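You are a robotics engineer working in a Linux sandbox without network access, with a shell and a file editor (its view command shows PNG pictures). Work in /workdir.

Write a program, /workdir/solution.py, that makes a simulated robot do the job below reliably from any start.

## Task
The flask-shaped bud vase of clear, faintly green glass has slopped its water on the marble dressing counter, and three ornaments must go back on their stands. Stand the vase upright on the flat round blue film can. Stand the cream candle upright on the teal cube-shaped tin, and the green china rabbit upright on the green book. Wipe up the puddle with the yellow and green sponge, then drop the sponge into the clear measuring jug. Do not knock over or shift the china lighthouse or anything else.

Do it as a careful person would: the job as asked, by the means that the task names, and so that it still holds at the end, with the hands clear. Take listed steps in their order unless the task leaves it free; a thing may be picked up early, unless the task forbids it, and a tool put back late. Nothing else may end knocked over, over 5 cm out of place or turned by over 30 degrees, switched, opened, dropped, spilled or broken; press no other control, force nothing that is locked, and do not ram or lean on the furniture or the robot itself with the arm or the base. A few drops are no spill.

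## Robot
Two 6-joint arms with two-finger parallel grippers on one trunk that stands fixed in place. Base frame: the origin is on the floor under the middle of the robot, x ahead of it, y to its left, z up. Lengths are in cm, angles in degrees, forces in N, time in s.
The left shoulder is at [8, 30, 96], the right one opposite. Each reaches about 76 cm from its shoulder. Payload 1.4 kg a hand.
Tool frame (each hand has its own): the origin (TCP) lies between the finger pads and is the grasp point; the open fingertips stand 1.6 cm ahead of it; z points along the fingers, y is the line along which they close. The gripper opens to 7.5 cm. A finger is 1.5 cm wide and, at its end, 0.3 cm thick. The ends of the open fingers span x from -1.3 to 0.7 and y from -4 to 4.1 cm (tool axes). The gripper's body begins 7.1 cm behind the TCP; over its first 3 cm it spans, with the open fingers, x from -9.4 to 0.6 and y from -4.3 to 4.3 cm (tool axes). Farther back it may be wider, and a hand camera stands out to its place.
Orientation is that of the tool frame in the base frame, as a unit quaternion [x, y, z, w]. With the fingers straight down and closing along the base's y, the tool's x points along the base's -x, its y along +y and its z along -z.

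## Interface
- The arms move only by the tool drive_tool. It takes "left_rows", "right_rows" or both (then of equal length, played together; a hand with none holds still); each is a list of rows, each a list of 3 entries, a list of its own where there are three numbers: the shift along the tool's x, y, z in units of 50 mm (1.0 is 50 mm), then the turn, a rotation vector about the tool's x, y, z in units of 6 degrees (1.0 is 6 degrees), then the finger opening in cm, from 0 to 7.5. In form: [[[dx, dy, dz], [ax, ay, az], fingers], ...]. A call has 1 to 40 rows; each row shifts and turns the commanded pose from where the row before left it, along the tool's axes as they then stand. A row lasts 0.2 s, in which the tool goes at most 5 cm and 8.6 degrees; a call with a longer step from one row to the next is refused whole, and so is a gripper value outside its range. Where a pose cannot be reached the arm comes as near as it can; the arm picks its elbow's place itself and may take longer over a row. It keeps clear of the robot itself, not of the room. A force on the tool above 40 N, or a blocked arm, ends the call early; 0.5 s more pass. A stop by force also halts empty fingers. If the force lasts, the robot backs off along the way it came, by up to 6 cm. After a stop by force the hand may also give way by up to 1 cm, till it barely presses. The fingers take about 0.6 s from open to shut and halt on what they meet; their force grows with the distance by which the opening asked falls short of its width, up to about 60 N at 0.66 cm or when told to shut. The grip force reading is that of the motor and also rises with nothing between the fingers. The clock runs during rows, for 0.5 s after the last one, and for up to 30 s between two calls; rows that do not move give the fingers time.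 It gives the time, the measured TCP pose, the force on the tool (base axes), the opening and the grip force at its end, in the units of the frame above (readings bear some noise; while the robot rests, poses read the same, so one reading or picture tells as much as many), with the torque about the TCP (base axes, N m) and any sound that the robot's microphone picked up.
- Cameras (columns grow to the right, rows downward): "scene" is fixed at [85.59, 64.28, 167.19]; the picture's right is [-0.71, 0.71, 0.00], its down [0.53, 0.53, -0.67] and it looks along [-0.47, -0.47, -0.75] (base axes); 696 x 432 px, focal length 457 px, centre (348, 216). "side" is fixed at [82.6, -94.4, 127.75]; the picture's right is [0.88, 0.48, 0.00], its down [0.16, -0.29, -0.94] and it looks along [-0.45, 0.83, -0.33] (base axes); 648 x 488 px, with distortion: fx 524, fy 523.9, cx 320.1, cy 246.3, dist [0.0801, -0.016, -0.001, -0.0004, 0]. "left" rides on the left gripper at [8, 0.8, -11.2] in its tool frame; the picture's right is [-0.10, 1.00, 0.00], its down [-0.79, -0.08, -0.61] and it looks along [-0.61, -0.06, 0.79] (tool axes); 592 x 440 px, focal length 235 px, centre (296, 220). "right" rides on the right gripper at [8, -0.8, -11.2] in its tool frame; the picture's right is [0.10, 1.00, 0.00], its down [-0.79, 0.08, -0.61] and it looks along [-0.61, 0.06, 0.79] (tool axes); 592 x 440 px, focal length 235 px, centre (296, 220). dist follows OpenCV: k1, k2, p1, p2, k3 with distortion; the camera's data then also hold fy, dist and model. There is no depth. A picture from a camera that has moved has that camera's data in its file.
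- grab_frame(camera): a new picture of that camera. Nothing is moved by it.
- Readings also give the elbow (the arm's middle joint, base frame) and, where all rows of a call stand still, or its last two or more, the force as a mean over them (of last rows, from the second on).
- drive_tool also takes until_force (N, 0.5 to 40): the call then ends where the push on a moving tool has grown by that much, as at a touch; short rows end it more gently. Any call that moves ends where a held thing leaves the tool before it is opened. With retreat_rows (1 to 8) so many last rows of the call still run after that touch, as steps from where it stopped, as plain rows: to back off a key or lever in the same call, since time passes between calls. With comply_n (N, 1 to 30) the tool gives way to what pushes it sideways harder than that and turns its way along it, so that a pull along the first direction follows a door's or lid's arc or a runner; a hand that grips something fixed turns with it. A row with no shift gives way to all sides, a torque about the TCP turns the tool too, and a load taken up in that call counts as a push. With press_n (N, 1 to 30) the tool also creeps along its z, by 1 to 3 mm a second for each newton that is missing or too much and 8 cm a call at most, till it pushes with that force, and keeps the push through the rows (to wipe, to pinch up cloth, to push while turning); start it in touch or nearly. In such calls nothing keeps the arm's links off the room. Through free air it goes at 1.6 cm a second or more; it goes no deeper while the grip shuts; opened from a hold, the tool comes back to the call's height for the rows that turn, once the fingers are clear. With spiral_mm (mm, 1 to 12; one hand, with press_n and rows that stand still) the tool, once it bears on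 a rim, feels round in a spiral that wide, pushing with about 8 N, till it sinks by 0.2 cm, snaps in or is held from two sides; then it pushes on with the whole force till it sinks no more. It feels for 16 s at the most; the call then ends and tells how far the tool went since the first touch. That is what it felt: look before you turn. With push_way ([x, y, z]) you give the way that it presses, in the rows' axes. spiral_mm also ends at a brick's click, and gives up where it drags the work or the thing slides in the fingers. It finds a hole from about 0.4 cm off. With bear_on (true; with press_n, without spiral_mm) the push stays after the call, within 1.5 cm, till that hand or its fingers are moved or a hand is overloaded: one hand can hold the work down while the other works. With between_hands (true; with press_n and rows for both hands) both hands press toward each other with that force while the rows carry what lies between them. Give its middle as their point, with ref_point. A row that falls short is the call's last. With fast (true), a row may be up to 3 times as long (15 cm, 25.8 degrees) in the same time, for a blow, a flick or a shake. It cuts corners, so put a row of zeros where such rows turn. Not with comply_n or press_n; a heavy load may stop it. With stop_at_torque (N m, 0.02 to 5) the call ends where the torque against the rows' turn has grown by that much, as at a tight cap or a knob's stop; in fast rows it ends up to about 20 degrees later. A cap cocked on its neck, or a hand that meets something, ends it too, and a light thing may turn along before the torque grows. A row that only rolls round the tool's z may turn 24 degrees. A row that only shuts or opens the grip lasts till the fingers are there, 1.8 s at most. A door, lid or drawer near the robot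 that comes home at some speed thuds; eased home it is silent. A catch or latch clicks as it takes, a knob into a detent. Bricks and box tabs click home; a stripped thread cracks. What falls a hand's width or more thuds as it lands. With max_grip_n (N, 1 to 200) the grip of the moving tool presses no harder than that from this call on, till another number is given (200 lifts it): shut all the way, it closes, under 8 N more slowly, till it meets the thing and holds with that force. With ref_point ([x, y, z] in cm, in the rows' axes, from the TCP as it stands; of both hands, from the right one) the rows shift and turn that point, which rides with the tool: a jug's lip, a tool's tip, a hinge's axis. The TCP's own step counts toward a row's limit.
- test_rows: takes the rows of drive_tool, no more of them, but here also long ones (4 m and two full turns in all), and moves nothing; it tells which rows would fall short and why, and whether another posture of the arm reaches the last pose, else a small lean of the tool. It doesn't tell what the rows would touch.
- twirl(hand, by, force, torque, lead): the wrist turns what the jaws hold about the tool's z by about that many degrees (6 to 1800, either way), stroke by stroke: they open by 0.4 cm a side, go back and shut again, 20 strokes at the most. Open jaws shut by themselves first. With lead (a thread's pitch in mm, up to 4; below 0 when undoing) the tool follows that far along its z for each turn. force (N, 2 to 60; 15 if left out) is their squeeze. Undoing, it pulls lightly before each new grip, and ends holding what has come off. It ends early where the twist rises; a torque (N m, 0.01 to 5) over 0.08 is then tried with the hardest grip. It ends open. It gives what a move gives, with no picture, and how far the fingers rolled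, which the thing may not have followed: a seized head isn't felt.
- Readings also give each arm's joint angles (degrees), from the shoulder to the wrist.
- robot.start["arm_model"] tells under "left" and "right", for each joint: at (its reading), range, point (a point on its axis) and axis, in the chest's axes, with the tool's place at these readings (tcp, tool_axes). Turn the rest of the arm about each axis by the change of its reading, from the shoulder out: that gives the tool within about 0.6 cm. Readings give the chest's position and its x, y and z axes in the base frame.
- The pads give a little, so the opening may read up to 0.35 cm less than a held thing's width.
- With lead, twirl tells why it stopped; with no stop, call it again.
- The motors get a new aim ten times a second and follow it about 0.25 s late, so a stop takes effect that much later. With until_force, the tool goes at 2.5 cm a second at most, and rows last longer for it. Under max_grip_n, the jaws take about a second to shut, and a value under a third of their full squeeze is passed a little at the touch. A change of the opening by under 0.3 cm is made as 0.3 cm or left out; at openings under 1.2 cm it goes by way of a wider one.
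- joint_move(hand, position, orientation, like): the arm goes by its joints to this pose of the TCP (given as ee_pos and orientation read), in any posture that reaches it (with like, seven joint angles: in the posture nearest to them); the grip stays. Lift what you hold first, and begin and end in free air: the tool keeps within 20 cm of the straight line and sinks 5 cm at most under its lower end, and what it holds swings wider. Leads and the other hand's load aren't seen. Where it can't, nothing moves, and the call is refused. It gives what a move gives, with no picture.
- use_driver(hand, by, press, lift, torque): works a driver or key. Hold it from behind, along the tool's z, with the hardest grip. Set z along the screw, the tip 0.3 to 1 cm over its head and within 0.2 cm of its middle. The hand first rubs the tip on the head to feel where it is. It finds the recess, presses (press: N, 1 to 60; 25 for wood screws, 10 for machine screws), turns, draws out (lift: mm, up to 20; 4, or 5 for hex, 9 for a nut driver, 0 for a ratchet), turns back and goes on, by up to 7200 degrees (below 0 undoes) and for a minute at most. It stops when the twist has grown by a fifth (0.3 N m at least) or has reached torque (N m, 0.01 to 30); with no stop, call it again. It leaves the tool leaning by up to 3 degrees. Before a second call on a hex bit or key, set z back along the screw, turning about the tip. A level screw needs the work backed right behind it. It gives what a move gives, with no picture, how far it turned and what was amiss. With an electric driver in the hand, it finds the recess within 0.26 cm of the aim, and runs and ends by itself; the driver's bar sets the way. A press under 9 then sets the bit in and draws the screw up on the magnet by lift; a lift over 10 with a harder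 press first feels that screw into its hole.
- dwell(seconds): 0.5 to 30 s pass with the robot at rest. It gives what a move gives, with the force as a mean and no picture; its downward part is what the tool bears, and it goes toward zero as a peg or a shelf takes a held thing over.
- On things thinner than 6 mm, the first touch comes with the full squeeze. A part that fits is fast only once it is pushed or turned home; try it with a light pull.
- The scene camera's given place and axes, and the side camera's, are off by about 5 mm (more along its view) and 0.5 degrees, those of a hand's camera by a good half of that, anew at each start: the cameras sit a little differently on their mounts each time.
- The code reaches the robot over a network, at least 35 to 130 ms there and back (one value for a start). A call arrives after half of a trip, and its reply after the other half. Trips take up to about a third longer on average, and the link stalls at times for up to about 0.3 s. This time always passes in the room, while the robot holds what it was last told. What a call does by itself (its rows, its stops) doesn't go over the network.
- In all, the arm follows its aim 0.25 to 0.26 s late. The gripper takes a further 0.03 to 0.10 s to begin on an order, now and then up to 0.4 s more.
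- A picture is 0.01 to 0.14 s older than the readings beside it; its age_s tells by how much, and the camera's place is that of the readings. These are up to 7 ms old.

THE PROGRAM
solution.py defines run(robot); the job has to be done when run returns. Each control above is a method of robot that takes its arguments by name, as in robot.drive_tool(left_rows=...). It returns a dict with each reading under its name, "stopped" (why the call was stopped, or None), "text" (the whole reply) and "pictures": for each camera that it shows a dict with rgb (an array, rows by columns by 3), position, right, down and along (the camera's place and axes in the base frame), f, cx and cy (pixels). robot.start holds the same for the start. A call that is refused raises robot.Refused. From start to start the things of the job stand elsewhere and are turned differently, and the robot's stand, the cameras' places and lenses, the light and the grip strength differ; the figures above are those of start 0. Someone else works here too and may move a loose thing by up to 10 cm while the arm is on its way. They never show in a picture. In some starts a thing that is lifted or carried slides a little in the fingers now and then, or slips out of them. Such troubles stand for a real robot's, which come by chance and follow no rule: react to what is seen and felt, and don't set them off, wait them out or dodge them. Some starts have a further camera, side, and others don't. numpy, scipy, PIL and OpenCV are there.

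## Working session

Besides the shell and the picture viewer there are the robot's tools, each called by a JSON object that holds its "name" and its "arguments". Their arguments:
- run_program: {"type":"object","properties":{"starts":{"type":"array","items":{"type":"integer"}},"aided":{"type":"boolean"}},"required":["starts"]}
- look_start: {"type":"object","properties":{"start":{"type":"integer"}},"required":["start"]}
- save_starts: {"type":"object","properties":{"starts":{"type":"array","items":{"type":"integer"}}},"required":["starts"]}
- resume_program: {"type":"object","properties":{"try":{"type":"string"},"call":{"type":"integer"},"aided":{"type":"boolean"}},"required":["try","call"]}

Start 0 reads:
time: 0.0
left_ee_pos: [30.5, 29.78, 88.51]
left_orientation: [0.004, 1.0, -0.003, -0.001]
left_contact_force: [-0.6, -0.7, -0.1]
left_wrist_torque: [-0.08, 0.02, -0.02]
left_width: 7.49
left_grasp_force: 0.0
left_joint angles: [0.3, 7.9, 0.0, 118.3, 54.0, 89.7, -0.2]
left_elbow: [11.6, 30.01, 122.09]
right_ee_pos: [30.73, -30.0, 88.45]
right_orientation: [0.0, 1.0, 0.004, 0.004]
right_contact_force: [-0.9, -0.4, 0.6]
right_wrist_torque: [0.02, 0.02, 0.0]
right_width: 7.49
right_grasp_force: 0.1
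right_joint angles: [-0.2, 7.9, 0.0, 118.3, 53.4, 89.6, -0.2]
right_elbow: [11.61, -30.01, 122.18]
chest position: [-0.01, 0.0, 96.0]
chest axes: [[1.0, 0.0, 0.0], [0.0, 1.0, 0.0], [0.0, 0.0, 1.0]]
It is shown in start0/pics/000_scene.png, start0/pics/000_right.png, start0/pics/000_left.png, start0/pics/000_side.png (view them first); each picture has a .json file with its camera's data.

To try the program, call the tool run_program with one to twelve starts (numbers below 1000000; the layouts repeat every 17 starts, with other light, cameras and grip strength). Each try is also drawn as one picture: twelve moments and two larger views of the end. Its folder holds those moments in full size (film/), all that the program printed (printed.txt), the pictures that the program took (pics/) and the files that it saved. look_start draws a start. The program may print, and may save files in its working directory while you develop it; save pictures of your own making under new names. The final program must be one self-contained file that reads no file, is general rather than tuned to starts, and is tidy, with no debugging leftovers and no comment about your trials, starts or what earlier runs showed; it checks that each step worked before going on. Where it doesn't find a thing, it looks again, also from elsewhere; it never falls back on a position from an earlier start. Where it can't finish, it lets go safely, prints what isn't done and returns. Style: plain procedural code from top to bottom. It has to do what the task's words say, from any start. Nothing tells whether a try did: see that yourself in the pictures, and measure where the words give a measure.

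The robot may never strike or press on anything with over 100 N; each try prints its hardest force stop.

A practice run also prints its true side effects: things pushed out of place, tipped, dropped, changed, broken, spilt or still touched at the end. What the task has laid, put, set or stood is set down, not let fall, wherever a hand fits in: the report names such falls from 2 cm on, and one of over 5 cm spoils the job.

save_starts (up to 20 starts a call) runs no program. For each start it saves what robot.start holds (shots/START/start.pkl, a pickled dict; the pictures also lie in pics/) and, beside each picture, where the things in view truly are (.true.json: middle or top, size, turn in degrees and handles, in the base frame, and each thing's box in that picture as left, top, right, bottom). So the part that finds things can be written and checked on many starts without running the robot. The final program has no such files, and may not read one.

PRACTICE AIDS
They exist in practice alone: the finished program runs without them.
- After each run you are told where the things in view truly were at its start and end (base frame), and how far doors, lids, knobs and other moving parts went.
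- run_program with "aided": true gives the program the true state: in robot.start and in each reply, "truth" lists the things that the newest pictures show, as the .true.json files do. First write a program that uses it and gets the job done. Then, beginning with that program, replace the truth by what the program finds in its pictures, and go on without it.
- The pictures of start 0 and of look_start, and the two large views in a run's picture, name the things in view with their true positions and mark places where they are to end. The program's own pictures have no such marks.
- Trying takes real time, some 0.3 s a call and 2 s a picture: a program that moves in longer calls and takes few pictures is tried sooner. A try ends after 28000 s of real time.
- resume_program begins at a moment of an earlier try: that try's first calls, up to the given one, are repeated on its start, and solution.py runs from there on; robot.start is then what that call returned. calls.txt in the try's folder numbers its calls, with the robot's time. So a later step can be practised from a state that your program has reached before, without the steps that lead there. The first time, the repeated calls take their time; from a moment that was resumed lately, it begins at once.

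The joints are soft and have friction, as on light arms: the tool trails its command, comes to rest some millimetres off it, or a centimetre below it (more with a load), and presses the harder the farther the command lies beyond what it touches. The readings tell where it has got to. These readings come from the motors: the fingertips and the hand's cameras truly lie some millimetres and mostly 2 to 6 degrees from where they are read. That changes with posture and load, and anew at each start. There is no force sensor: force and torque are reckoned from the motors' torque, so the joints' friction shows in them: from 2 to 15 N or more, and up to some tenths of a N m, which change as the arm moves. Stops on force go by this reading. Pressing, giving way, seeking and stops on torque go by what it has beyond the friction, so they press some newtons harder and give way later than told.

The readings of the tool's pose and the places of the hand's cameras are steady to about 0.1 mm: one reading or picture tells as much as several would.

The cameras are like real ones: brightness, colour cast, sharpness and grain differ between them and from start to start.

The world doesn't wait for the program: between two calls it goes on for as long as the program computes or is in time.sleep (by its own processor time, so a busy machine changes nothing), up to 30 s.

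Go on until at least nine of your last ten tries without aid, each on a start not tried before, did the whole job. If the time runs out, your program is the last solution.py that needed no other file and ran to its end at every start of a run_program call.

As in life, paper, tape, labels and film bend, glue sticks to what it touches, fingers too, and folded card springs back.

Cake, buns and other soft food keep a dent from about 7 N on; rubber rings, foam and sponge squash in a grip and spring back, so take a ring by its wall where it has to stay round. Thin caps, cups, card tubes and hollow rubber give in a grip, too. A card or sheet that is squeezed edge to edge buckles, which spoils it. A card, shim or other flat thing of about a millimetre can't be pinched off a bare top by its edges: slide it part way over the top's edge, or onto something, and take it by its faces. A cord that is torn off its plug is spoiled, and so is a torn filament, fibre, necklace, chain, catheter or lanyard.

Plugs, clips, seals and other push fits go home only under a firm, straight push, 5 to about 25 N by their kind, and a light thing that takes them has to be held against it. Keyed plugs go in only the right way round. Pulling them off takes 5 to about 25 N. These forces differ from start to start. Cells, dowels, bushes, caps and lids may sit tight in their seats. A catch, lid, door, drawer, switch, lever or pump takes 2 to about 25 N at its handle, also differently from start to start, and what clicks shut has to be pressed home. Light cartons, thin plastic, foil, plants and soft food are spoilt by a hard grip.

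```bash
cd /workdir; ls -laR . | head -60; for f in start0/pics/*.json; do echo $f; cat $f; echo; done; nproc; free -g; python -c "import cv2, scipy, numpy; print(cv2.__version__, scipy.__version__, numpy.__version__)"; pip list 2>/dev/null
```

```text
.:
total 16
drwxr-xr-x  4 agent agent 4096 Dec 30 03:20 .
drwxr-xr-x 22 root  root  4096 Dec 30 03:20 ..
drwxr-xr-x  2 agent agent 4096 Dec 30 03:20 pics
drwxr-xr-x  3 agent agent 4096 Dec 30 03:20 start0

./pics:
total 8
drwxr-xr-x 2 agent agent 4096 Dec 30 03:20 .
drwxr-xr-x 4 agent agent 4096 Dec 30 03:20 ..

./start0:
total 12
drwxr-xr-x 3 agent agent 4096 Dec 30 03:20 .
drwxr-xr-x 4 agent agent 4096 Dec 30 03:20 ..
drwxr-xr-x 2 agent agent 4096 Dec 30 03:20 pics

./start0/pics:
total 1760
drwxr-xr-x 2 agent agent   4096 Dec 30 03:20 .
drwxr-xr-x 3 agent agent   4096 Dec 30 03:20 ..
-rw-r--r-- 1 agent agent    195 Jan  1  1970 000_left.json
-rw-r--r-- 1 agent agent 338482 Jan  1  1970 000_left.png
-rw-r--r-- 1 agent agent    195 Jan  1  1970 000_right.json
-rw-r--r-- 1 agent agent 425175 Jan  1  1970 000_right.png
-rw-r--r-- 1 agent agent    194 Jan  1  1970 000_scene.json
-rw-r--r-- 1 agent agent 514617 Jan  1  1970 000_scene.png
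-rw-r--r-- 1 agent agent    272 Jan  1  1970 000_side.json
-rw-r--r-- 1 agent agent 493675 Jan  1  1970 000_side.png
start0/pics/000_left.json
{"position": [22.64, 30.61, 99.76], "right": [0.1072, 0.9942, -0.0046], "down": [0.7875, -0.082, 0.6109], "along": [0.607, -0.0691, -0.7917], "f": 235.2, "cx": 296.0, "cy": 220.0, "age_s": 0.039}
start0/pics/000_right.json
{"position": [22.61, -30.88, 99.55], "right": [-0.0965, 0.9953, 0.0082], "down": [0.7818, 0.0706, 0.6194], "along": [0.6159, 0.0663, -0.785], "f": 235.2, "cx": 296.0, "cy": 220.0, "age_s": 0.027}
start0/pics/000_scene.json
{"position": [85.59, 64.28, 167.19], "right": [-0.709, 0.7052, 0.0], "down": [0.5258, 0.5286, -0.6664], "along": [-0.4699, -0.4725, -0.7456], "f": 457.0, "cx": 348.0, "cy": 216.0, "age_s": 0.02}
start0/pics/000_side.json
{"position": [82.6, -94.4, 127.75], "right": [0.8798, 0.4753, 0.0], "down": [0.1564, -0.2895, -0.9443], "along": [-0.4488, 0.8308, -0.3291], "f": 524.0, "cx": 320.1, "cy": 246.3, "fy": 523.9, "dist": [0.0801, -0.016, -0.001, -0.0004, 0], "model": "radial", "age_s": 0.032}
2
               total        used        free      shared  buff/cache   available
Mem:               3           0           3           0           0           3
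Swap:              0           0           0
4.12.0 1.16.1 2.3.5
```

View /workdir/start0/pics/000_scene.png

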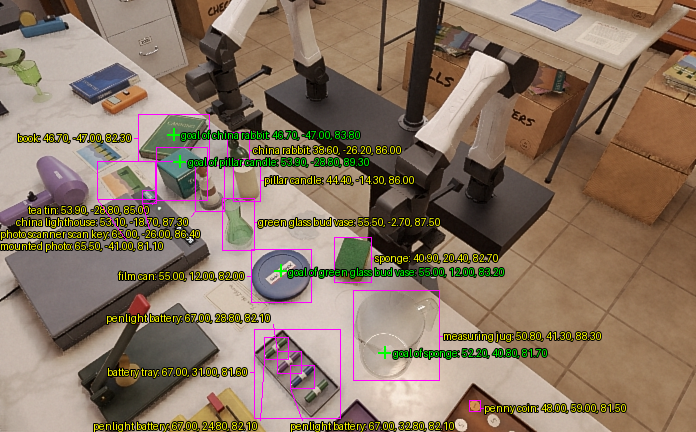

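View /workdir/start0/pics/000_right.png

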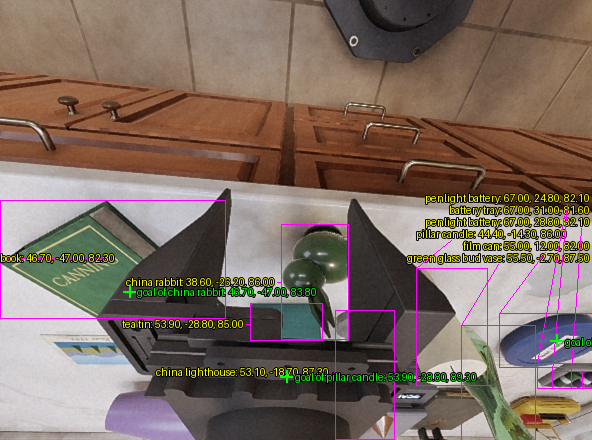

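View /workdir/start0/pics/000_left.png

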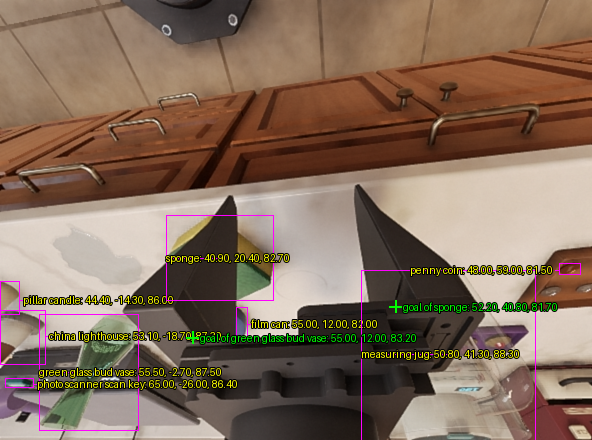

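View /workdir/start0/pics/000_side.png

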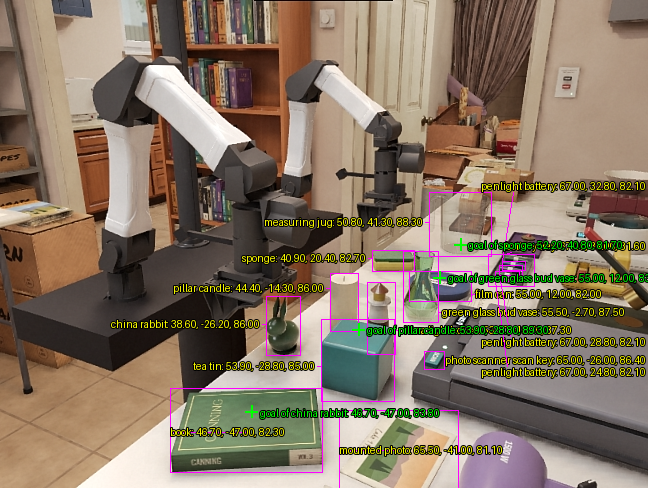

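{"name": "save_starts", "arguments": {"starts": [0,1,2,3,4,5,6,7,8,9,10,11,12,13,14,15,16]}}

```text
shots/0: start.pkl, pics/000_scene.true.json, pics/000_right.true.json, pics/000_left.true.json, pics/000_side.true.json
shots/1: start.pkl, pics/000_scene.true.json, pics/000_right.true.json, pics/000_left.true.json, pics/000_side.true.json
shots/2: start.pkl, pics/000_scene.true.json, pics/000_right.true.json, pics/000_left.true.json, pics/000_side.true.json
shots/3: start.pkl, pics/000_scene.true.json, pics/000_right.true.json, pics/000_left.true.json, pics/000_side.true.json
shots/4: start.pkl, pics/000_scene.true.json, pics/000_right.true.json, pics/000_left.true.json, pics/000_side.true.json
shots/5: start.pkl, pics/000_scene.true.json, pics/000_right.true.json, pics/000_left.true.json, pics/000_side.true.json
shots/6: start.pkl, pics/000_scene.true.json, pics/000_right.true.json, pics/000_left.true.json, pics/000_side.true.json
shots/7: start.pkl, pics/000_scene.true.json, pics/000_right.true.json, pics/000_left.true.json, pics/000_side.true.json
shots/8: start.pkl, pics/000_scene.true.json, pics/000_right.true.json, pics/000_left.true.json, pics/000_side.true.json
shots/9: start.pkl, pics/000_scene.true.json, pics/000_right.true.json, pics/000_left.true.json, pics/000_side.true.json
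shots/10: start.pkl, pics/000_scene.true.json, pics/000_right.true.json, pics/000_left.true.json, pics/000_side.true.json
shots/11: start.pkl, pics/000_scene.true.json, pics/000_right.true.json, pics/000_left.true.json, pics/000_side.true.json
shots/12: start.pkl, pics/000_scene.true.json, pics/000_right.true.json, pics/000_left.true.json, pics/000_side.true.json
shots/13: start.pkl, pics/000_scene.true.json, pics/000_right.true.json, pics/000_left.true.json, pics/000_side.true.json
shots/14: start.pkl, pics/000_scene.true.json, pics/000_right.true.json, pics/000_left.true.json, pics/000_side.true.json
shots/15: start.pkl, pics/000_scene.true.json, pics/000_right.true.json, pics/000_left.true.json, pics/000_side.true.json
shots/16: start.pkl, pics/000_scene.true.json, pics/000_right.true.json, pics/000_left.true.json, pics/000_side.true.json
```

```bash
cd /workdir; ls shots/0 shots/0/pics; cat shots/0/pics/000_scene.true.json; echo; python -c "
import pickle
s=pickle.load(open('shots/0/start.pkl','rb'))
for k,v in s.items():
    if k=='pictures':
        for c,p in v.items(): print(c,{a:(b.shape if hasattr(b,'shape') else b) for a,b in p.items()})
    else: print(k,v)
"; python -c "import torch" ; python -c "import sklearn"; python -c "import skimage"; python -c "import numba"; python -c "import matplotlib"; which gcc g++ cc; python --version
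```

```text
shots/0:
pics
start.pkl

shots/0/pics:
000_left.json
000_left.png
000_left.true.json
000_right.json
000_right.png
000_right.true.json
000_scene.json
000_scene.png
000_scene.true.json
000_side.json
000_side.png
000_side.true.json
{"time_s": 0.0, "things": [{"name": "green glass bud vase", "centre": [55.5, -2.7, 87.5], "size": [6.8, 6.8, 13.0], "yaw": 150.0, "tilt": 0, "foot_top_z": [81.0, 94.1], "box": [222, 198, 254, 250]}, {"name": "film can", "centre": [55.0, 12.0, 82.0], "size": [13.2, 13.2, 1.9], "yaw": 0.0, "tilt": 0, "foot_top_z": [81.0, 82.9], "box": [251, 249, 311, 302]}, {"name": "pillar candle", "centre": [44.4, -14.3, 86.0], "size": [5.2, 5.2, 10.0], "yaw": -180.0, "tilt": 0, "foot_top_z": [81.0, 91.0], "box": [233, 159, 260, 201]}, {"name": "tea tin", "centre": [53.9, -28.8, 85.0], "size": [9.0, 9.0, 8.0], "yaw": -175.0, "tilt": 0, "foot_top_z": [81.0, 89.0], "box": [156, 147, 207, 200]}, {"name": "china rabbit", "centre": [38.6, -26.2, 86.0], "size": [5.4, 6.7, 10.0], "yaw": -32.0, "tilt": 0, "foot_top_z": [81.0, 91.1], "box": [227, 132, 249, 164]}, {"name": "book", "centre": [46.7, -47.0, 82.3], "size": [12.5, 18.0, 2.5], "yaw": 122.0, "tilt": 0, "foot_top_z": [81.0, 83.5], "box": [138, 114, 209, 161]}, {"name": "sponge", "centre": [40.9, 20.4, 82.7], "corners": [[43.3, 25.2, 81.3], [35.5, 20.8, 81.3], [38.5, 15.6, 82.7], [46.3, 20.0, 83.9]], "top_z": 84.2, "box": [334, 237, 371, 282]}, {"name": "measuring jug", "centre": [50.8, 41.3, 88.3], "size": [17.3, 12.0, 14.5], "yaw": 162.0, "tilt": 0, "foot_top_z": [81.0, 95.5], "handles": [[43.2, 43.8, 89.0]], "box": [353, 290, 439, 380]}, {"name": "china lighthouse", "centre": [53.1, -18.7, 87.3], "size": [6.0, 6.0, 12.6], "yaw": 111.0, "tilt": 0, "foot_top_z": [81.0, 93.6], "box": [195, 165, 224, 211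]}, {"name": "photo scanner scan key", "centre": [65.0, -26.0, 86.4], "handles": [[65.0, -26.0, 86.8]], "moves": "slides", "axis": [0.0, 0.0, -1.0], "now": -0.0, "shut_open": [0.0, 0.4], "box": [142, 190, 156, 203]}, {"name": "penny coin", "centre": [48.0, 59.0, 81.5], "size": [1.9, 1.9, 0.2], "yaw": -78.0, "tilt": 0, "foot_top_z": [81.4, 81.6], "box": [469, 400, 480, 411]}, {"name": "penlight battery", "centre": [67.0, 28.8, 82.1], "size": [5.0, 1.4, 1.4], "yaw": 0.0, "tilt": 15, "foot_top_z": [81.2, 83.0], "box": [277, 351, 301, 373]}, {"name": "penlight battery", "centre": [67.0, 32.8, 82.1], "size": [5.0, 1.4, 1.4], "yaw": 0.0, "tilt": 15, "foot_top_z": [81.2, 83.0], "box": [290, 365, 314, 388]}, {"name": "mounted photo", "centre": [65.5, -41.0, 81.1], "size": [14.0, 10.0, 0.2], "yaw": -93.0, "tilt": 0, "foot_top_z": [81.0, 81.2], "box": [97, 161, 155, 199]}, {"name": "battery tray", "centre": [67.0, 31.0, 81.6], "size": [17.0, 7.5, 1.2], "yaw": -90.0, "tilt": 0, "foot_top_z": [81.0, 82.2], "box": [254, 329, 340, 418]}, {"name": "penlight battery", "centre": [67.0, 24.8, 82.1], "size": [5.0, 1.4, 1.4], "yaw": 0.0, "tilt": 15, "foot_top_z": [81.2, 83.0], "box": [264, 337, 288, 359]}]}
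stopped None
text time: 0.0
left_ee_pos: [30.5, 29.78, 88.51]
left_orientation: [0.004, 1.0, -0.003, -0.001]
left_contact_force: [-0.6, -0.7, -0.1]
left_wrist_torque: [-0.08, 0.02, -0.02]
left_width: 7.49
left_grasp_force: 0.0
left_joint angles: [0.3, 7.9, 0.0, 118.3, 54.0, 89.7, -0.2]
left_elbow: [11.6, 30.01, 122.09]
right_ee_pos: [30.73, -30.0, 88.45]
right_orientation: [0.0, 1.0, 0.004, 0.004]
right_contact_force: [-0.9, -0.4, 0.6]
right_wrist_torque: [0.02, 0.02, 0.0]
right_width: 7.49
right_grasp_force: 0.1
right_joint angles: [-0.2, 7.9, 0.0, 118.3, 53.4, 89.6, -0.2]
right_elbow: [11.61, -30.01, 122.18]
chest position: [-0.01, 0.0, 96.0]
chest axes: [[1.0, 0.0, 0.0], [0.0, 1.0, 0.0], [0.0, 0.0, 1.0]]
time 0.0
left_ee_pos [30.5, 29.78, 88.51]
left_orientation [0.004, 1.0, -0.003, -0.001]
left_contact_force [-0.6, -0.7, -0.1]
left_wrist_torque [-0.08, 0.02, -0.02]
left_width 7.49
left_grasp_force 0.0
left_joint angles [0.3, 7.9, 0.0, 118.3, 54.0, 89.7, -0.2]
left_elbow [11.6, 30.01, 122.09]
right_ee_pos [30.73, -30.0, 88.45]
right_orientation [0.0, 1.0, 0.004, 0.004]
right_contact_force [-0.9, -0.4, 0.6]
right_wrist_torque [0.02, 0.02, 0.0]
right_width 7.49
right_grasp_force 0.1
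right_joint angles [-0.2, 7.9, 0.0, 118.3, 53.4, 89.6, -0.2]
right_elbow [11.61, -30.01, 122.18]
chest position [-0.01, 0.0, 96.0]
chest axes [[1.0, 0.0, 0.0], [0.0, 1.0, 0.0], [0.0, 0.0, 1.0]]
scene {'position': (3,), 'right': (3,), 'down': (3,), 'along': (3,), 'f': 457.0, 'cx': 348.0, 'cy': 216.0, 'age_s': 0.02, 'rgb': (432, 696, 3)}
right {'position': (3,), 'right': (3,), 'down': (3,), 'along': (3,), 'f': 235.2, 'cx': 296.0, 'cy': 220.0, 'age_s': 0.027, 'rgb': (440, 592, 3)}
left {'position': (3,), 'right': (3,), 'down': (3,), 'along': (3,), 'f': 235.2, 'cx': 296.0, 'cy': 220.0, 'age_s': 0.039, 'rgb': (440, 592, 3)}
side {'position': (3,), 'right': (3,), 'down': (3,), 'along': (3,), 'f': 524.0, 'cx': 320.1, 'cy': 246.3, 'fy': 523.9, 'dist': (5,), 'model': 'radial', 'age_s': 0.032, 'rgb': (488, 648, 3)}
arm_model {'left': {'at': [0.33, 7.92, 0.0, 118.25, 53.95, 89.66, -0.2], 'range': [[-148.0, 173.0], [-88.0, 118.0], [0.0, 0.0], [2.0, 175.0], [-88.0, 88.0], [2.0, 178.0], [-118.0, 118.0]], 'point': [[6.0, 30.0, -4.09], [8.0, 29.99, 0.0], [8.0, 29.99, 0.0], [11.64, 29.97, 26.15], [34.95, 29.83, 16.53], [38.89, 29.81, 9.12], [34.93, 29.81, 5.6]], 'axis': [[0.0, 0.0, -1.0], [0.0057, 1.0, 0.0], [0.0, 0.0, 0.0], [0.0057, 1.0, 0.0], [0.0057, 1.0, 0.0], [1.0, -0.0057, -0.0021], [0.0021, 0.006, 1.0]], 'slides': [False, False, False, False, False, False, False], 'tcp': [30.5, 29.78, -7.49], 'tool_axes': [[-1.0, 0.0091, 0.0021], [0.0091, 0.9999, -0.006], [-0.0021, -0.006, -1.0]]}, 'right': {'at': [-0.22, 7.87, 0.0, 118.29, 53.36, 89.57, -0.19], 'range': [[-148.0, 173.0], [-88.0, 118.0], [0.0, 0.0], [2.0, 175.0], [-88.0, 88.0], [2.0, 178.0], [-118.0, 118.0]], 'point': [[6.0, -30.0, -4.09], [8.0, -30.01, 0.0], [8.0, -30.01, 0.0], [11.61, -30.02, 26.15], [34.94, -30.11, 16.54], [38.95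, -30.13, 9.17], [35.03, -30.09, 5.61]], 'axis': [[0.0, 0.0, 1.0], [0.0039, 1.0, 0.0], [0.0, 0.0, 0.0], [0.0039, 1.0, 0.0], [0.0039, 1.0, 0.0], [-1.0, 0.0039, -0.0085], [0.0085, 0.0074, -0.9999]], 'slides': [False, False, False, False, False, False, False], 'tcp': [30.74, -29.99, -7.53], 'tool_axes': [[-1.0, 0.0006, -0.0085], [0.0005, 1.0, 0.0074], [0.0085, 0.0074, -0.9999]]}}
Python 3.13.15Traceback (most recent call last):
  File "<string>", line 1, in <module>
    import torch
ModuleNotFoundError: No module named 'torch'
Traceback (most recent call last):
  File "<string>", line 1, in <module>
    import sklearn
ModuleNotFoundError: No module named 'sklearn'
Traceback (most recent call last):
  File "<string>", line 1, in <module>
    import skimage
ModuleNotFoundError: No module named 'skimage'
Traceback (most recent call last):
  File "<string>", line 1, in <module>
    import numba
ModuleNotFoundError: No module named 'numba'
Traceback (most recent call last):
  File "<string>", line 1, in <module>
    import matplotlib
ModuleNotFoundError: No module named 'matplotlib'
which: no gcc in (/usr/local/sbin:/usr/local/bin:/usr/sbin:/usr/bin:/sbin:/bin)
which: no g++ in (/usr/local/sbin:/usr/local/bin:/usr/sbin:/usr/bin:/sbin:/bin)
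which: no cc in (/usr/local/sbin:/usr/local/bin:/usr/sbin:/usr/bin:/sbin:/bin)
```

```bash
cd /workdir; mkdir -p dev view; cat > dev/common.py <<'E'
import pickle, json, glob, os, numpy as np, cv2
NAMES=['green glass bud vase','film can','pillar candle','tea tin','china rabbit','book','sponge','measuring jug','china lighthouse']
def load(i):
    s=pickle.load(open(f'/workdir/shots/{i}/start.pkl','rb'))
    T={}
    for f in glob.glob(f'/workdir/shots/{i}/pics/*.true.json'):
        for t in json.load(open(f))['things']:
            T.setdefault(t['name'],t)
    return s,T
def save(name,rgb): cv2.imwrite('/workdir/view/'+name+'.png',np.ascontiguousarray(rgb[...,::-1]) if rgb.ndim==3 else rgb)
def grid(ims,n):
    h=max(i.shape[0] for i in ims); w=max(i.shape[1] for i in ims)
    ims=[np.pad(i,((0,h-i.shape[0]),(0,w-i.shape[1]),(0,0))) for i in ims]
    while len(ims)%n: ims.append(np.zeros_like(ims[0]))
    return np.vstack([np.hstack(ims[k:k+n]) for k in range(0,len(ims),n)])
E
cd dev; python -c "
from common import *
for i in range(17):
    s,T=load(i)
    print('---',i,[k for k in s if isinstance(s[k],dict) and 'rgb' in s[k]], s['left_ee_pos'],s['right_ee_pos'],s['chest position'], s['scene']['position'], s['scene']['f'], s['scene']['rgb'].shape, s['left']['f'],s['left']['rgb'].shape)
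    for n in NAMES:
        t=T.get(n)
        if t is None: print('  ',n,'MISSING'); continue
        print('  ',n[:12],t['centre'],t.get('size',t.get('corners')),t.get('yaw'),t.get('foot_top_z',t.get('top_z')))
ims=[load(i)[0]['scene']['rgb'] for i in range(17)]
save('sc0',grid(ims[:6],2));save('sc1',grid(ims[6:12],2));save('sc2',grid(ims[12:],2))
"
```

```text
Traceback (most recent call last):
  File "<string>", line 5, in <module>
    print('---',i,[k for k in s if isinstance(s[k],dict) and 'rgb' in s[k]], s['left_ee_pos'],s['right_ee_pos'],s['chest position'], s['scene']['position'], s['scene']['f'], s['scene']['rgb'].shape, s['left']['f'],s['left']['rgb'].shape)
                                                                                                                                     ~^^^^^^^^^
KeyError: 'scene'
```

View /workdir/view/sc0.png

```text
The path /workdir/view/sc0.png does not exist. Please provide a valid path.
```

```bash
cd /workdir/dev; python -c "
from common import *
s,T=load(0); print(s.keys()); print(s['pictures'].keys())
for i in range(17):
    s,T=load(i);P=s['pictures']
    print('---',i,list(P), s['left_ee_pos'],s['right_ee_pos'],s['chest position'], P['scene']['position'], P['scene']['f'], P['scene']['rgb'].shape, P['left']['f'],P['left']['rgb'].shape)
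    for n in NAMES:
        t=T.get(n)
        if t is None: print('  ',n,'MISSING'); continue
        print('  ',n[:12],t['centre'],t.get('size',t.get('corners')),t.get('yaw'),t.get('foot_top_z',t.get('top_z')))
ims=[load(i)[0]['pictures']['scene']['rgb'] for i in range(17)]
save('sc0',grid(ims[:6],2));save('sc1',grid(ims[6:12],2));save('sc2',grid(ims[12:],2))
"
```

```text
dict_keys(['stopped', 'text', 'time', 'left_ee_pos', 'left_orientation', 'left_contact_force', 'left_wrist_torque', 'left_width', 'left_grasp_force', 'left_joint angles', 'left_elbow', 'right_ee_pos', 'right_orientation', 'right_contact_force', 'right_wrist_torque', 'right_width', 'right_grasp_force', 'right_joint angles', 'right_elbow', 'chest position', 'chest axes', 'pictures', 'arm_model'])
dict_keys(['scene', 'right', 'left', 'side'])
--- 0 ['scene', 'right', 'left', 'side'] [30.5, 29.78, 88.51] [30.73, -30.0, 88.45] [-0.01, 0.0, 96.0] [ 85.59  64.28 167.19] 457.0 (432, 696, 3) 235.2 (440, 592, 3)
   green glass  [55.5, -2.7, 87.5] [6.8, 6.8, 13.0] 150.0 [81.0, 94.1]
   film can [55.0, 12.0, 82.0] [13.2, 13.2, 1.9] 0.0 [81.0, 82.9]
   pillar candl [44.4, -14.3, 86.0] [5.2, 5.2, 10.0] -180.0 [81.0, 91.0]
   tea tin [53.9, -28.8, 85.0] [9.0, 9.0, 8.0] -175.0 [81.0, 89.0]
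   china rabbit [38.6, -26.2, 86.0] [5.4, 6.7, 10.0] -32.0 [81.0, 91.1]
   book [46.7, -47.0, 82.3] [12.5, 18.0, 2.5] 122.0 [81.0, 83.5]
   sponge [40.9, 20.4, 82.7] [[43.3, 25.2, 81.3], [35.5, 20.8, 81.3], [38.5, 15.6, 82.7], [46.3, 20.0, 83.9]] None 84.2
   measuring ju [50.8, 41.3, 88.3] [17.3, 12.0, 14.5] 162.0 [81.0, 95.5]
   china lighth [53.1, -18.7, 87.3] [6.0, 6.0, 12.6] 111.0 [81.0, 93.6]
--- 1 ['scene', 'right', 'left', 'side'] [39.68, 30.25, 89.27] [39.73, -30.12, 88.45] [-0.0, -0.01, 96.0] [ 52.72  73.15 183.14] 404.7 (432, 696, 3) 235.2 (440, 592, 3)
   green glass  [62.8, 2.9, 87.5] [6.8, 6.8, 13.0] 178.0 [81.0, 94.1]
   film can [64.0, 22.4, 82.0] [13.2, 13.2, 1.9] -86.0 [81.0, 82.9]
   pillar candl [47.4, -9.1, 86.0] [5.2, 5.2, 10.0] -34.0 [81.0, 91.0]
   tea tin [62.4, -24.4, 85.0] [9.0, 9.0, 8.0] -19.0 [81.0, 89.0]
   china rabbit [50.5, -22.8, 86.0] [5.4, 6.7, 10.0] 142.0 [81.0, 91.1]
   book [52.7, -42.3, 82.3] [12.5, 18.0, 2.5] 152.0 [81.0, 83.5]
   sponge [49.0, 28.6, 82.7] [[49.1, 34.0, 81.3], [44.0, 26.6, 82.7], [48.9, 23.2, 81.3], [54.0, 30.6, 81.3]] None 84.2
   measuring ju [56.4, 49.3, 88.3] [17.3, 12.0, 14.5] 32.0 [81.0, 95.5]
   china lighth [59.3, -11.1, 87.3] [6.0, 6.0, 12.6] 136.0 [81.0, 93.6]
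--- 2 ['scene', 'right', 'left', 'side'] [39.96, 30.11, 88.53] [39.72, -29.67, 88.41] [0.0, 0.0, 95.99] [ 88.78 -62.2  187.58] 384.1 (432, 696, 3) 235.2 (440, 592, 3)
   green glass  [50.5, -9.3, 87.5] [6.8, 6.8, 13.0] 105.0 [81.0, 94.1]
   film can [65.0, 12.0, 82.0] [13.2, 13.2, 1.9] 0.0 [81.0, 82.9]
   pillar candl [48.7, -21.7, 86.0] [5.2, 5.2, 10.0] -167.0 [81.0, 91.0]
   tea tin [60.6, -28.0, 85.0] [9.0, 9.0, 8.0] 149.0 [81.0, 89.0]
   china rabbit [46.6, -30.7, 86.0] [5.4, 6.7, 10.0] -160.0 [81.0, 91.1]
   book [52.6, -55.3, 82.3] [12.5, 18.0, 2.5] 151.0 [81.0, 83.5]
   sponge [53.3, 25.1, 82.7] [[50.4, 29.7, 81.3], [48.0, 24.2, 81.3], [56.2, 20.5, 83.9], [58.6, 26.0, 81.3]] None 84.2
   measuring ju [55.3, 44.1, 88.3] [17.3, 12.0, 14.5] -9.0 [81.0, 95.5]
   china lighth [60.5, -6.2, 87.3] [6.0, 6.0, 12.6] -174.0 [81.0, 93.6]
--- 3 ['scene', 'right', 'left', 'side'] [30.24, 30.2, 89.16] [39.63, -30.11, 88.48] [-0.01, 0.0, 96.0] [ 88.8  -84.03 157.61] 410.9 (432, 696, 3) 235.2 (440, 592, 3)
   green glass  [48.6, -2.3, 87.5] [6.8, 6.8, 13.0] -137.0 [81.0, 94.1]
   film can [60.0, 17.0, 82.0] [13.2, 13.2, 1.9] 0.0 [81.0, 82.9]
   pillar candl [46.8, -14.8, 86.0] [5.2, 5.2, 10.0] -149.0 [81.0, 91.0]
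   tea tin [56.6, -25.5, 85.0] [9.0, 9.0, 8.0] -112.0 [81.0, 89.0]
   china rabbit [44.8, -31.6, 86.0] [5.4, 6.7, 10.0] -173.0 [81.0, 91.1]
   book [50.3, -52.8, 82.3] [12.5, 18.0, 2.5] 118.0 [81.0, 83.5]
   sponge [41.9, 26.2, 82.7] [[43.9, 31.2, 83.9], [38.1, 30.0, 83.9], [39.9, 21.2, 81.3], [45.7, 22.4, 82.7]] None 84.2
   measuring ju [52.1, 41.3, 88.3] [17.3, 12.0, 14.5] -7.0 [81.0, 95.5]
   china lighth [62.1, -3.7, 87.3] [6.0, 6.0, 12.6] -39.0 [81.0, 93.6]
--- 4 ['scene', 'right', 'left', 'side'] [39.72, 29.96, 88.54] [39.77, -30.11, 88.44] [-0.01, 0.0, 96.0] [ 86.86  93.79 201.73] 585.3 (432, 696, 3) 235.2 (440, 592, 3)
   green glass  [55.6, 0.4, 87.5] [6.8, 6.8, 13.0] -51.0 [81.0, 94.1]
   film can [58.5, 21.2, 82.0] [13.2, 13.2, 1.9] -175.0 [81.0, 82.9]
   pillar candl [43.1, -5.9, 86.0] [5.2, 5.2, 10.0] -29.0 [81.0, 91.0]
   tea tin [61.0, -23.0, 85.0] [9.0, 9.0, 8.0] 0.0 [81.0, 89.0]
   china rabbit [50.1, -23.1, 86.0] [5.4, 6.7, 10.0] 81.0 [81.0, 91.1]
   book [51.0, -46.9, 82.3] [12.5, 18.0, 2.5] -82.0 [81.0, 83.5]
   sponge [44.8, 30.5, 82.7] [[48.7, 34.2, 81.3], [39.9, 32.7, 81.3], [40.9, 26.8, 81.3], [49.7, 28.3, 82.7]] None 84.2
   measuring ju [53.9, 48.2, 88.3] [17.3, 12.0, 14.5] -152.0 [81.0, 95.5]
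   china lighth [54.2, -10.5, 87.3] [6.0, 6.0, 12.6] -1.0 [81.0, 93.6]
--- 5 ['scene', 'right', 'left', 'side'] [39.78, 29.99, 88.58] [39.76, -29.77, 88.44] [0.01, 0.0, 95.98] [ 84.18  82.95 157.34] 469.8 (432, 696, 3) 235.2 (440, 592, 3)
   green glass  [54.3, -1.0, 87.5] [6.8, 6.8, 13.0] 16.0 [81.0, 94.1]
   film can [59.3, 19.7, 82.0] [13.2, 13.2, 1.9] 95.0 [81.0, 82.9]
   pillar candl [43.6, -2.5, 86.0] [5.2, 5.2, 10.0] 167.0 [81.0, 91.0]
   tea tin [59.5, -23.2, 85.0] [9.0, 9.0, 8.0] 95.0 [81.0, 89.0]
   china rabbit [43.7, -16.6, 86.0] [5.4, 6.7, 10.0] 126.0 [81.0, 91.1]
   book [52.7, -40.0, 82.3] [12.5, 18.0, 2.5] -51.0 [81.0, 83.5]
   sponge [42.6, 21.3, 82.7] [[45.1, 26.0, 81.3], [39.2, 25.5, 82.7], [40.1, 16.6, 83.9], [46.0, 17.1, 81.3]] None 84.2
   measuring ju [57.2, 50.2, 88.3] [17.3, 12.0, 14.5] 3.0 [81.0, 95.5]
   china lighth [57.7, -11.3, 87.3] [6.0, 6.0, 12.6] -173.0 [81.0, 93.6]
--- 6 ['scene', 'right', 'left', 'side'] [39.78, 30.1, 88.54] [39.7, -30.1, 88.46] [-0.01, 0.01, 96.0] [ 83.61  90.19 206.85] 593.5 (432, 696, 3) 235.2 (440, 592, 3)
   green glass  [46.8, -3.2, 87.5] [6.8, 6.8, 13.0] 150.0 [81.0, 94.1]
   film can [60.0, 17.0, 82.0] [13.2, 13.2, 1.9] 0.0 [81.0, 82.9]
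   pillar candl [41.6, -14.2, 86.0] [5.2, 5.2, 10.0] 8.0 [81.0, 91.0]
   tea tin [60.8, -20.3, 85.0] [9.0, 9.0, 8.0] 82.0 [81.0, 89.0]
   china rabbit [49.9, -21.6, 86.0] [5.4, 6.7, 10.0] -101.0 [81.0, 91.1]
   book [51.0, -50.7, 82.3] [12.5, 18.0, 2.5] -73.0 [81.0, 83.5]
   sponge [46.2, 31.1, 82.7] [[42.9, 35.4, 83.9], [41.0, 29.7, 81.3], [49.5, 26.8, 81.3], [51.4, 32.5, 81.3]] None 84.2
   measuring ju [48.4, 48.5, 88.3] [17.3, 12.0, 14.5] 75.0 [81.0, 95.5]
   china lighth [57.7, -7.2, 87.3] [6.0, 6.0, 12.6] -90.0 [81.0, 93.6]
--- 7 ['scene', 'right', 'left', 'side'] [39.74, 30.11, 88.5] [30.43, -30.02, 88.45] [-0.0, 0.02, 96.01] [ 64.97 -90.33 159.29] 361.9 (432, 696, 3) 235.2 (440, 592, 3)
   green glass  [54.4, -12.8, 87.5] [6.8, 6.8, 13.0] 109.0 [81.0, 94.1]
   film can [53.9, 9.9, 82.0] [13.2, 13.2, 1.9] 178.0 [81.0, 82.9]
   pillar candl [40.9, -9.8, 86.0] [5.2, 5.2, 10.0] -97.0 [81.0, 91.0]
   tea tin [52.9, -30.4, 85.0] [9.0, 9.0, 8.0] 170.0 [81.0, 89.0]
   china rabbit [40.2, -26.8, 86.0] [5.4, 6.7, 10.0] -159.0 [81.0, 91.1]
   book [48.4, -49.6, 82.3] [12.5, 18.0, 2.5] 48.0 [81.0, 83.5]
   sponge [41.6, 24.3, 82.7] [[40.8, 29.6, 82.7], [37.0, 21.5, 81.3], [42.4, 19.0, 82.7], [46.2, 27.1, 83.9]] None 84.2
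   measuring ju [42.2, 48.4, 88.3] [17.3, 12.0, 14.5] 144.0 [81.0, 95.5]
   china lighth [56.2, -3.2, 87.3] [6.0, 6.0, 12.6] 168.0 [81.0, 93.6]
--- 8 ['scene', 'right', 'left', 'side'] [39.77, 30.15, 88.86] [39.65, -30.26, 88.64] [-0.02, 0.0, 96.0] [ 80.94  64.13 177.51] 450.6 (432, 696, 3) 235.2 (440, 592, 3)
   green glass  [59.9, 0.8, 87.5] [6.8, 6.8, 13.0] -5.0 [81.0, 94.1]
   film can [59.1, 15.4, 82.0] [13.2, 13.2, 1.9] 86.0 [81.0, 82.9]
   pillar candl [44.1, -5.6, 86.0] [5.2, 5.2, 10.0] 166.0 [81.0, 91.0]
   tea tin [59.1, -20.5, 85.0] [9.0, 9.0, 8.0] -2.0 [81.0, 89.0]
   china rabbit [47.4, -22.4, 86.0] [5.4, 6.7, 10.0] -25.0 [81.0, 91.1]
   book [46.7, -50.8, 82.3] [12.5, 18.0, 2.5] -52.0 [81.0, 83.5]
   sponge [45.1, 31.9, 82.7] [[46.2, 37.2, 82.7], [39.8, 30.9, 83.9], [44.0, 26.6, 81.3], [50.4, 32.9, 81.3]] None 84.2
   measuring ju [52.1, 46.5, 88.3] [17.3, 12.0, 14.5] 174.0 [81.0, 95.5]
   china lighth [53.4, -11.3, 87.3] [6.0, 6.0, 12.6] 87.0 [81.0, 93.6]
--- 9 ['scene', 'right', 'left', 'side'] [39.79, 30.29, 88.51] [39.83, -30.03, 88.44] [-0.01, -0.0, 96.01] [104.64 -63.4  164.13] 455.1 (432, 696, 3) 235.2 (440, 592, 3)
   green glass  [65.2, 4.8, 87.5] [6.8, 6.8, 13.0] -107.0 [81.0, 94.1]
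   film can [65.0, 17.0, 82.0] [13.2, 13.2, 1.9] 0.0 [81.0, 82.9]
   pillar candl [50.1, -10.7, 86.0] [5.2, 5.2, 10.0] 80.0 [81.0, 91.0]
   tea tin [62.8, -22.9, 85.0] [9.0, 9.0, 8.0] 108.0 [81.0, 89.0]
   china rabbit [51.2, -24.9, 86.0] [5.4, 6.7, 10.0] -67.0 [81.0, 91.1]
   book [55.7, -43.4, 82.3] [12.5, 18.0, 2.5] -40.0 [81.0, 83.5]
   sponge [49.5, 25.0, 82.7] [[51.9, 29.8, 82.7], [44.1, 25.4, 83.9], [47.0, 20.2, 81.3], [54.9, 24.6, 81.3]] None 84.2
   measuring ju [58.7, 46.3, 88.3] [17.3, 12.0, 14.5] 88.0 [81.0, 95.5]
   china lighth [59.1, -10.5, 87.3] [6.0, 6.0, 12.6] 160.0 [81.0, 93.6]
--- 10 ['scene', 'right', 'left', 'side'] [30.57, 30.0, 88.49] [39.73, -30.27, 88.47] [0.02, 0.01, 96.02] [ 90.4   54.42 176.21] 518.4 (432, 696, 3) 235.2 (440, 592, 3)
   green glass  [65.2, -11.5, 87.5] [6.8, 6.8, 13.0] 173.0 [81.0, 94.1]
   film can [65.0, 17.0, 82.0] [13.2, 13.2, 1.9] 0.0 [81.0, 82.9]
   pillar candl [52.5, -4.1, 86.0] [5.2, 5.2, 10.0] -54.0 [81.0, 91.0]
   tea tin [66.0, -23.0, 85.0] [9.0, 9.0, 8.0] 0.0 [81.0, 89.0]
   china rabbit [56.0, -19.9, 86.0] [5.4, 6.7, 10.0] 175.0 [81.0, 91.1]
   book [57.6, -42.4, 82.3] [12.5, 18.0, 2.5] 23.0 [81.0, 83.5]
   sponge [50.0, 21.0, 82.7] [[52.2, 25.9, 82.7], [44.6, 21.2, 83.9], [47.8, 16.1, 82.7], [55.4, 20.8, 81.3]] None 84.2
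   measuring ju [53.3, 38.5, 88.3] [17.3, 12.0, 14.5] -110.0 [81.0, 95.5]
   china lighth [67.5, -0.2, 87.3] [6.0, 6.0, 12.6] 92.0 [81.0, 93.6]
--- 11 ['scene', 'right', 'left', 'side'] [39.78, 30.22, 88.58] [39.71, -30.04, 88.43] [0.0, 0.02, 95.99] [ 89.93  54.71 188.74] 473.1 (432, 696, 3) 235.2 (440, 592, 3)
   green glass  [62.0, 5.4, 87.5] [6.8, 6.8, 13.0] 93.0 [81.0, 94.1]
   film can [65.0, 17.0, 82.0] [13.2, 13.2, 1.9] 0.0 [81.0, 82.9]
   pillar candl [54.6, -2.9, 86.0] [5.2, 5.2, 10.0] 168.0 [81.0, 91.0]
   tea tin [63.0, -23.3, 85.0] [9.0, 9.0, 8.0] 158.0 [81.0, 89.0]
   china rabbit [48.7, -21.5, 86.0] [5.4, 6.7, 10.0] 84.0 [81.0, 91.1]
   book [57.8, -50.1, 82.3] [12.5, 18.0, 2.5] -24.0 [81.0, 83.5]
   sponge [50.4, 25.2, 82.7] [[51.4, 30.5, 81.3], [45.9, 28.2, 82.7], [49.4, 19.9, 83.9], [54.9, 22.2, 82.7]] None 84.2
   measuring ju [54.5, 50.9, 88.3] [17.3, 12.0, 14.5] 90.0 [81.0, 95.5]
   china lighth [63.4, -10.6, 87.3] [6.0, 6.0, 12.6] 81.0 [81.0, 93.6]
--- 12 ['scene', 'right', 'left', 'side'] [39.24, 30.37, 88.8] [39.71, -29.78, 88.45] [-0.02, -0.01, 95.99] [ 94.82  69.37 171.33] 491.7 (432, 696, 3) 235.2 (440, 592, 3)
   green glass  [47.2, 3.1, 87.5] [6.8, 6.8, 13.0] -52.0 [81.0, 94.1]
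   film can [60.0, 22.0, 82.0] [13.2, 13.2, 1.9] 0.0 [81.0, 82.9]
   pillar candl [42.1, -11.9, 86.0] [5.2, 5.2, 10.0] 178.0 [81.0, 91.0]
   tea tin [59.6, -15.7, 85.0] [9.0, 9.0, 8.0] -76.0 [81.0, 89.0]
   china rabbit [46.2, -19.1, 86.0] [5.4, 6.7, 10.0] 88.0 [81.0, 91.1]
   book [52.2, -42.1, 82.3] [12.5, 18.0, 2.5] -88.0 [81.0, 83.5]
   sponge [48.2, 28.7, 82.7] [[51.1, 33.3, 81.3], [45.1, 33.1, 82.7], [45.3, 24.1, 83.9], [51.3, 24.3, 82.7]] None 84.2
   measuring ju [48.3, 56.1, 88.3] [17.3, 12.0, 14.5] 169.0 [81.0, 95.5]
   china lighth [61.3, 1.3, 87.3] [6.0, 6.0, 12.6] -165.0 [81.0, 93.6]
--- 13 ['scene', 'right', 'left', 'side'] [39.95, 30.12, 88.52] [30.62, -30.06, 88.45] [0.01, 0.01, 96.0] [ 81.59 -73.4  174.69] 382.1 (432, 696, 3) 235.2 (440, 592, 3)
   green glass  [60.2, -1.2, 87.5] [6.8, 6.8, 13.0] -42.0 [81.0, 94.1]
   film can [60.0, 17.0, 82.0] [13.2, 13.2, 1.9] 0.0 [81.0, 82.9]
   pillar candl [46.3, -1.8, 86.0] [5.2, 5.2, 10.0] -19.0 [81.0, 91.0]
   tea tin [59.7, -24.7, 85.0] [9.0, 9.0, 8.0] 178.0 [81.0, 89.0]
   china rabbit [42.4, -24.6, 86.0] [5.4, 6.7, 10.0] 150.0 [81.0, 91.1]
   book [48.8, -49.7, 82.3] [12.5, 18.0, 2.5] 135.0 [81.0, 83.5]
   sponge [45.8, 29.6, 82.7] [[48.5, 34.3, 81.3], [40.4, 30.3, 83.9], [43.1, 24.9, 81.3], [51.2, 28.9, 81.3]] None 84.2
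   measuring ju [49.7, 47.2, 88.3] [17.3, 12.0, 14.5] 156.0 [81.0, 95.5]
   china lighth [62.3, -13.9, 87.3] [6.0, 6.0, 12.6] -174.0 [81.0, 93.6]
--- 14 ['scene', 'right', 'left', 'side'] [39.5, 29.75, 88.78] [39.5, -29.92, 88.45] [0.01, -0.01, 96.01] [ 82.48  65.5  177.92] 420.8 (432, 696, 3) 235.2 (440, 592, 3)
   green glass  [56.5, -0.8, 87.5] [6.8, 6.8, 13.0] -90.0 [81.0, 94.1]
   film can [63.8, 21.0, 82.0] [13.2, 13.2, 1.9] -87.0 [81.0, 82.9]
   pillar candl [48.6, -10.7, 86.0] [5.2, 5.2, 10.0] -157.0 [81.0, 91.0]
   tea tin [62.5, -23.3, 85.0] [9.0, 9.0, 8.0] -49.0 [81.0, 89.0]
   china rabbit [49.7, -22.9, 86.0] [5.4, 6.7, 10.0] -46.0 [81.0, 91.1]
   book [53.3, -43.1, 82.3] [12.5, 18.0, 2.5] -99.0 [81.0, 83.5]
   sponge [47.9, 22.8, 82.7] [[52.0, 26.3, 81.3], [43.1, 25.3, 82.7], [43.8, 19.3, 81.3], [52.7, 20.4, 81.3]] None 84.2
   measuring ju [56.5, 46.9, 88.3] [17.3, 12.0, 14.5] 155.0 [81.0, 95.5]
   china lighth [65.7, -7.1, 87.3] [6.0, 6.0, 12.6] 168.0 [81.0, 93.6]
--- 15 ['scene', 'right', 'left', 'side'] [39.74, 29.76, 88.72] [39.45, -30.01, 88.58] [-0.01, 0.0, 96.01] [ 11.03 134.02 224.45] 593.5 (432, 696, 3) 235.2 (440, 592, 3)
   green glass  [44.3, -3.3, 87.5] [6.8, 6.8, 13.0] -96.0 [81.0, 94.1]
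   film can [54.0, 15.1, 82.0] [13.2, 13.2, 1.9] -91.0 [81.0, 82.9]
   pillar candl [43.2, -13.6, 86.0] [5.2, 5.2, 10.0] -158.0 [81.0, 91.0]
   tea tin [52.6, -25.3, 85.0] [9.0, 9.0, 8.0] -2.0 [81.0, 89.0]
   china rabbit [37.0, -24.5, 86.0] [5.4, 6.7, 10.0] 154.0 [81.0, 91.1]
   book [42.4, -52.0, 82.3] [12.5, 18.0, 2.5] -49.0 [81.0, 83.5]
   sponge [39.3, 25.7, 82.7] [[41.0, 30.8, 82.7], [35.2, 29.2, 81.3], [37.7, 20.6, 81.3], [43.4, 22.2, 81.3]] None 84.2
   measuring ju [48.0, 47.2, 88.3] [17.3, 12.0, 14.5] 159.0 [81.0, 95.5]
   china lighth [54.4, -10.2, 87.3] [6.0, 6.0, 12.6] 125.0 [81.0, 93.6]
--- 16 ['scene', 'right', 'left', 'side'] [39.66, 30.32, 88.53] [30.51, -30.02, 88.43] [0.01, 0.0, 96.02] [ 65.59 -63.79 189.  ] 330.9 (432, 696, 3) 235.2 (440, 592, 3)
   green glass  [45.7, -3.0, 87.5] [6.8, 6.8, 13.0] -149.0 [81.0, 94.1]
   film can [58.8, 17.6, 82.0] [13.2, 13.2, 1.9] -87.0 [81.0, 82.9]
   pillar candl [44.5, -24.4, 86.0] [5.2, 5.2, 10.0] -78.0 [81.0, 91.0]
   tea tin [61.8, -20.3, 85.0] [9.0, 9.0, 8.0] -5.0 [81.0, 89.0]
   china rabbit [51.6, -13.1, 86.0] [5.4, 6.7, 10.0] -15.0 [81.0, 91.1]
   book [53.9, -48.9, 82.3] [12.5, 18.0, 2.5] -150.0 [81.0, 83.5]
   sponge [45.2, 29.1, 82.7] [[48.6, 33.3, 82.7], [40.0, 30.7, 81.3], [41.8, 24.9, 82.7], [50.4, 27.5, 83.9]] None 84.2
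   measuring ju [47.4, 45.7, 88.3] [17.3, 12.0, 14.5] 141.0 [81.0, 95.5]
   china lighth [59.4, -6.6, 87.3] [6.0, 6.0, 12.6] 1.0 [81.0, 93.6]
```

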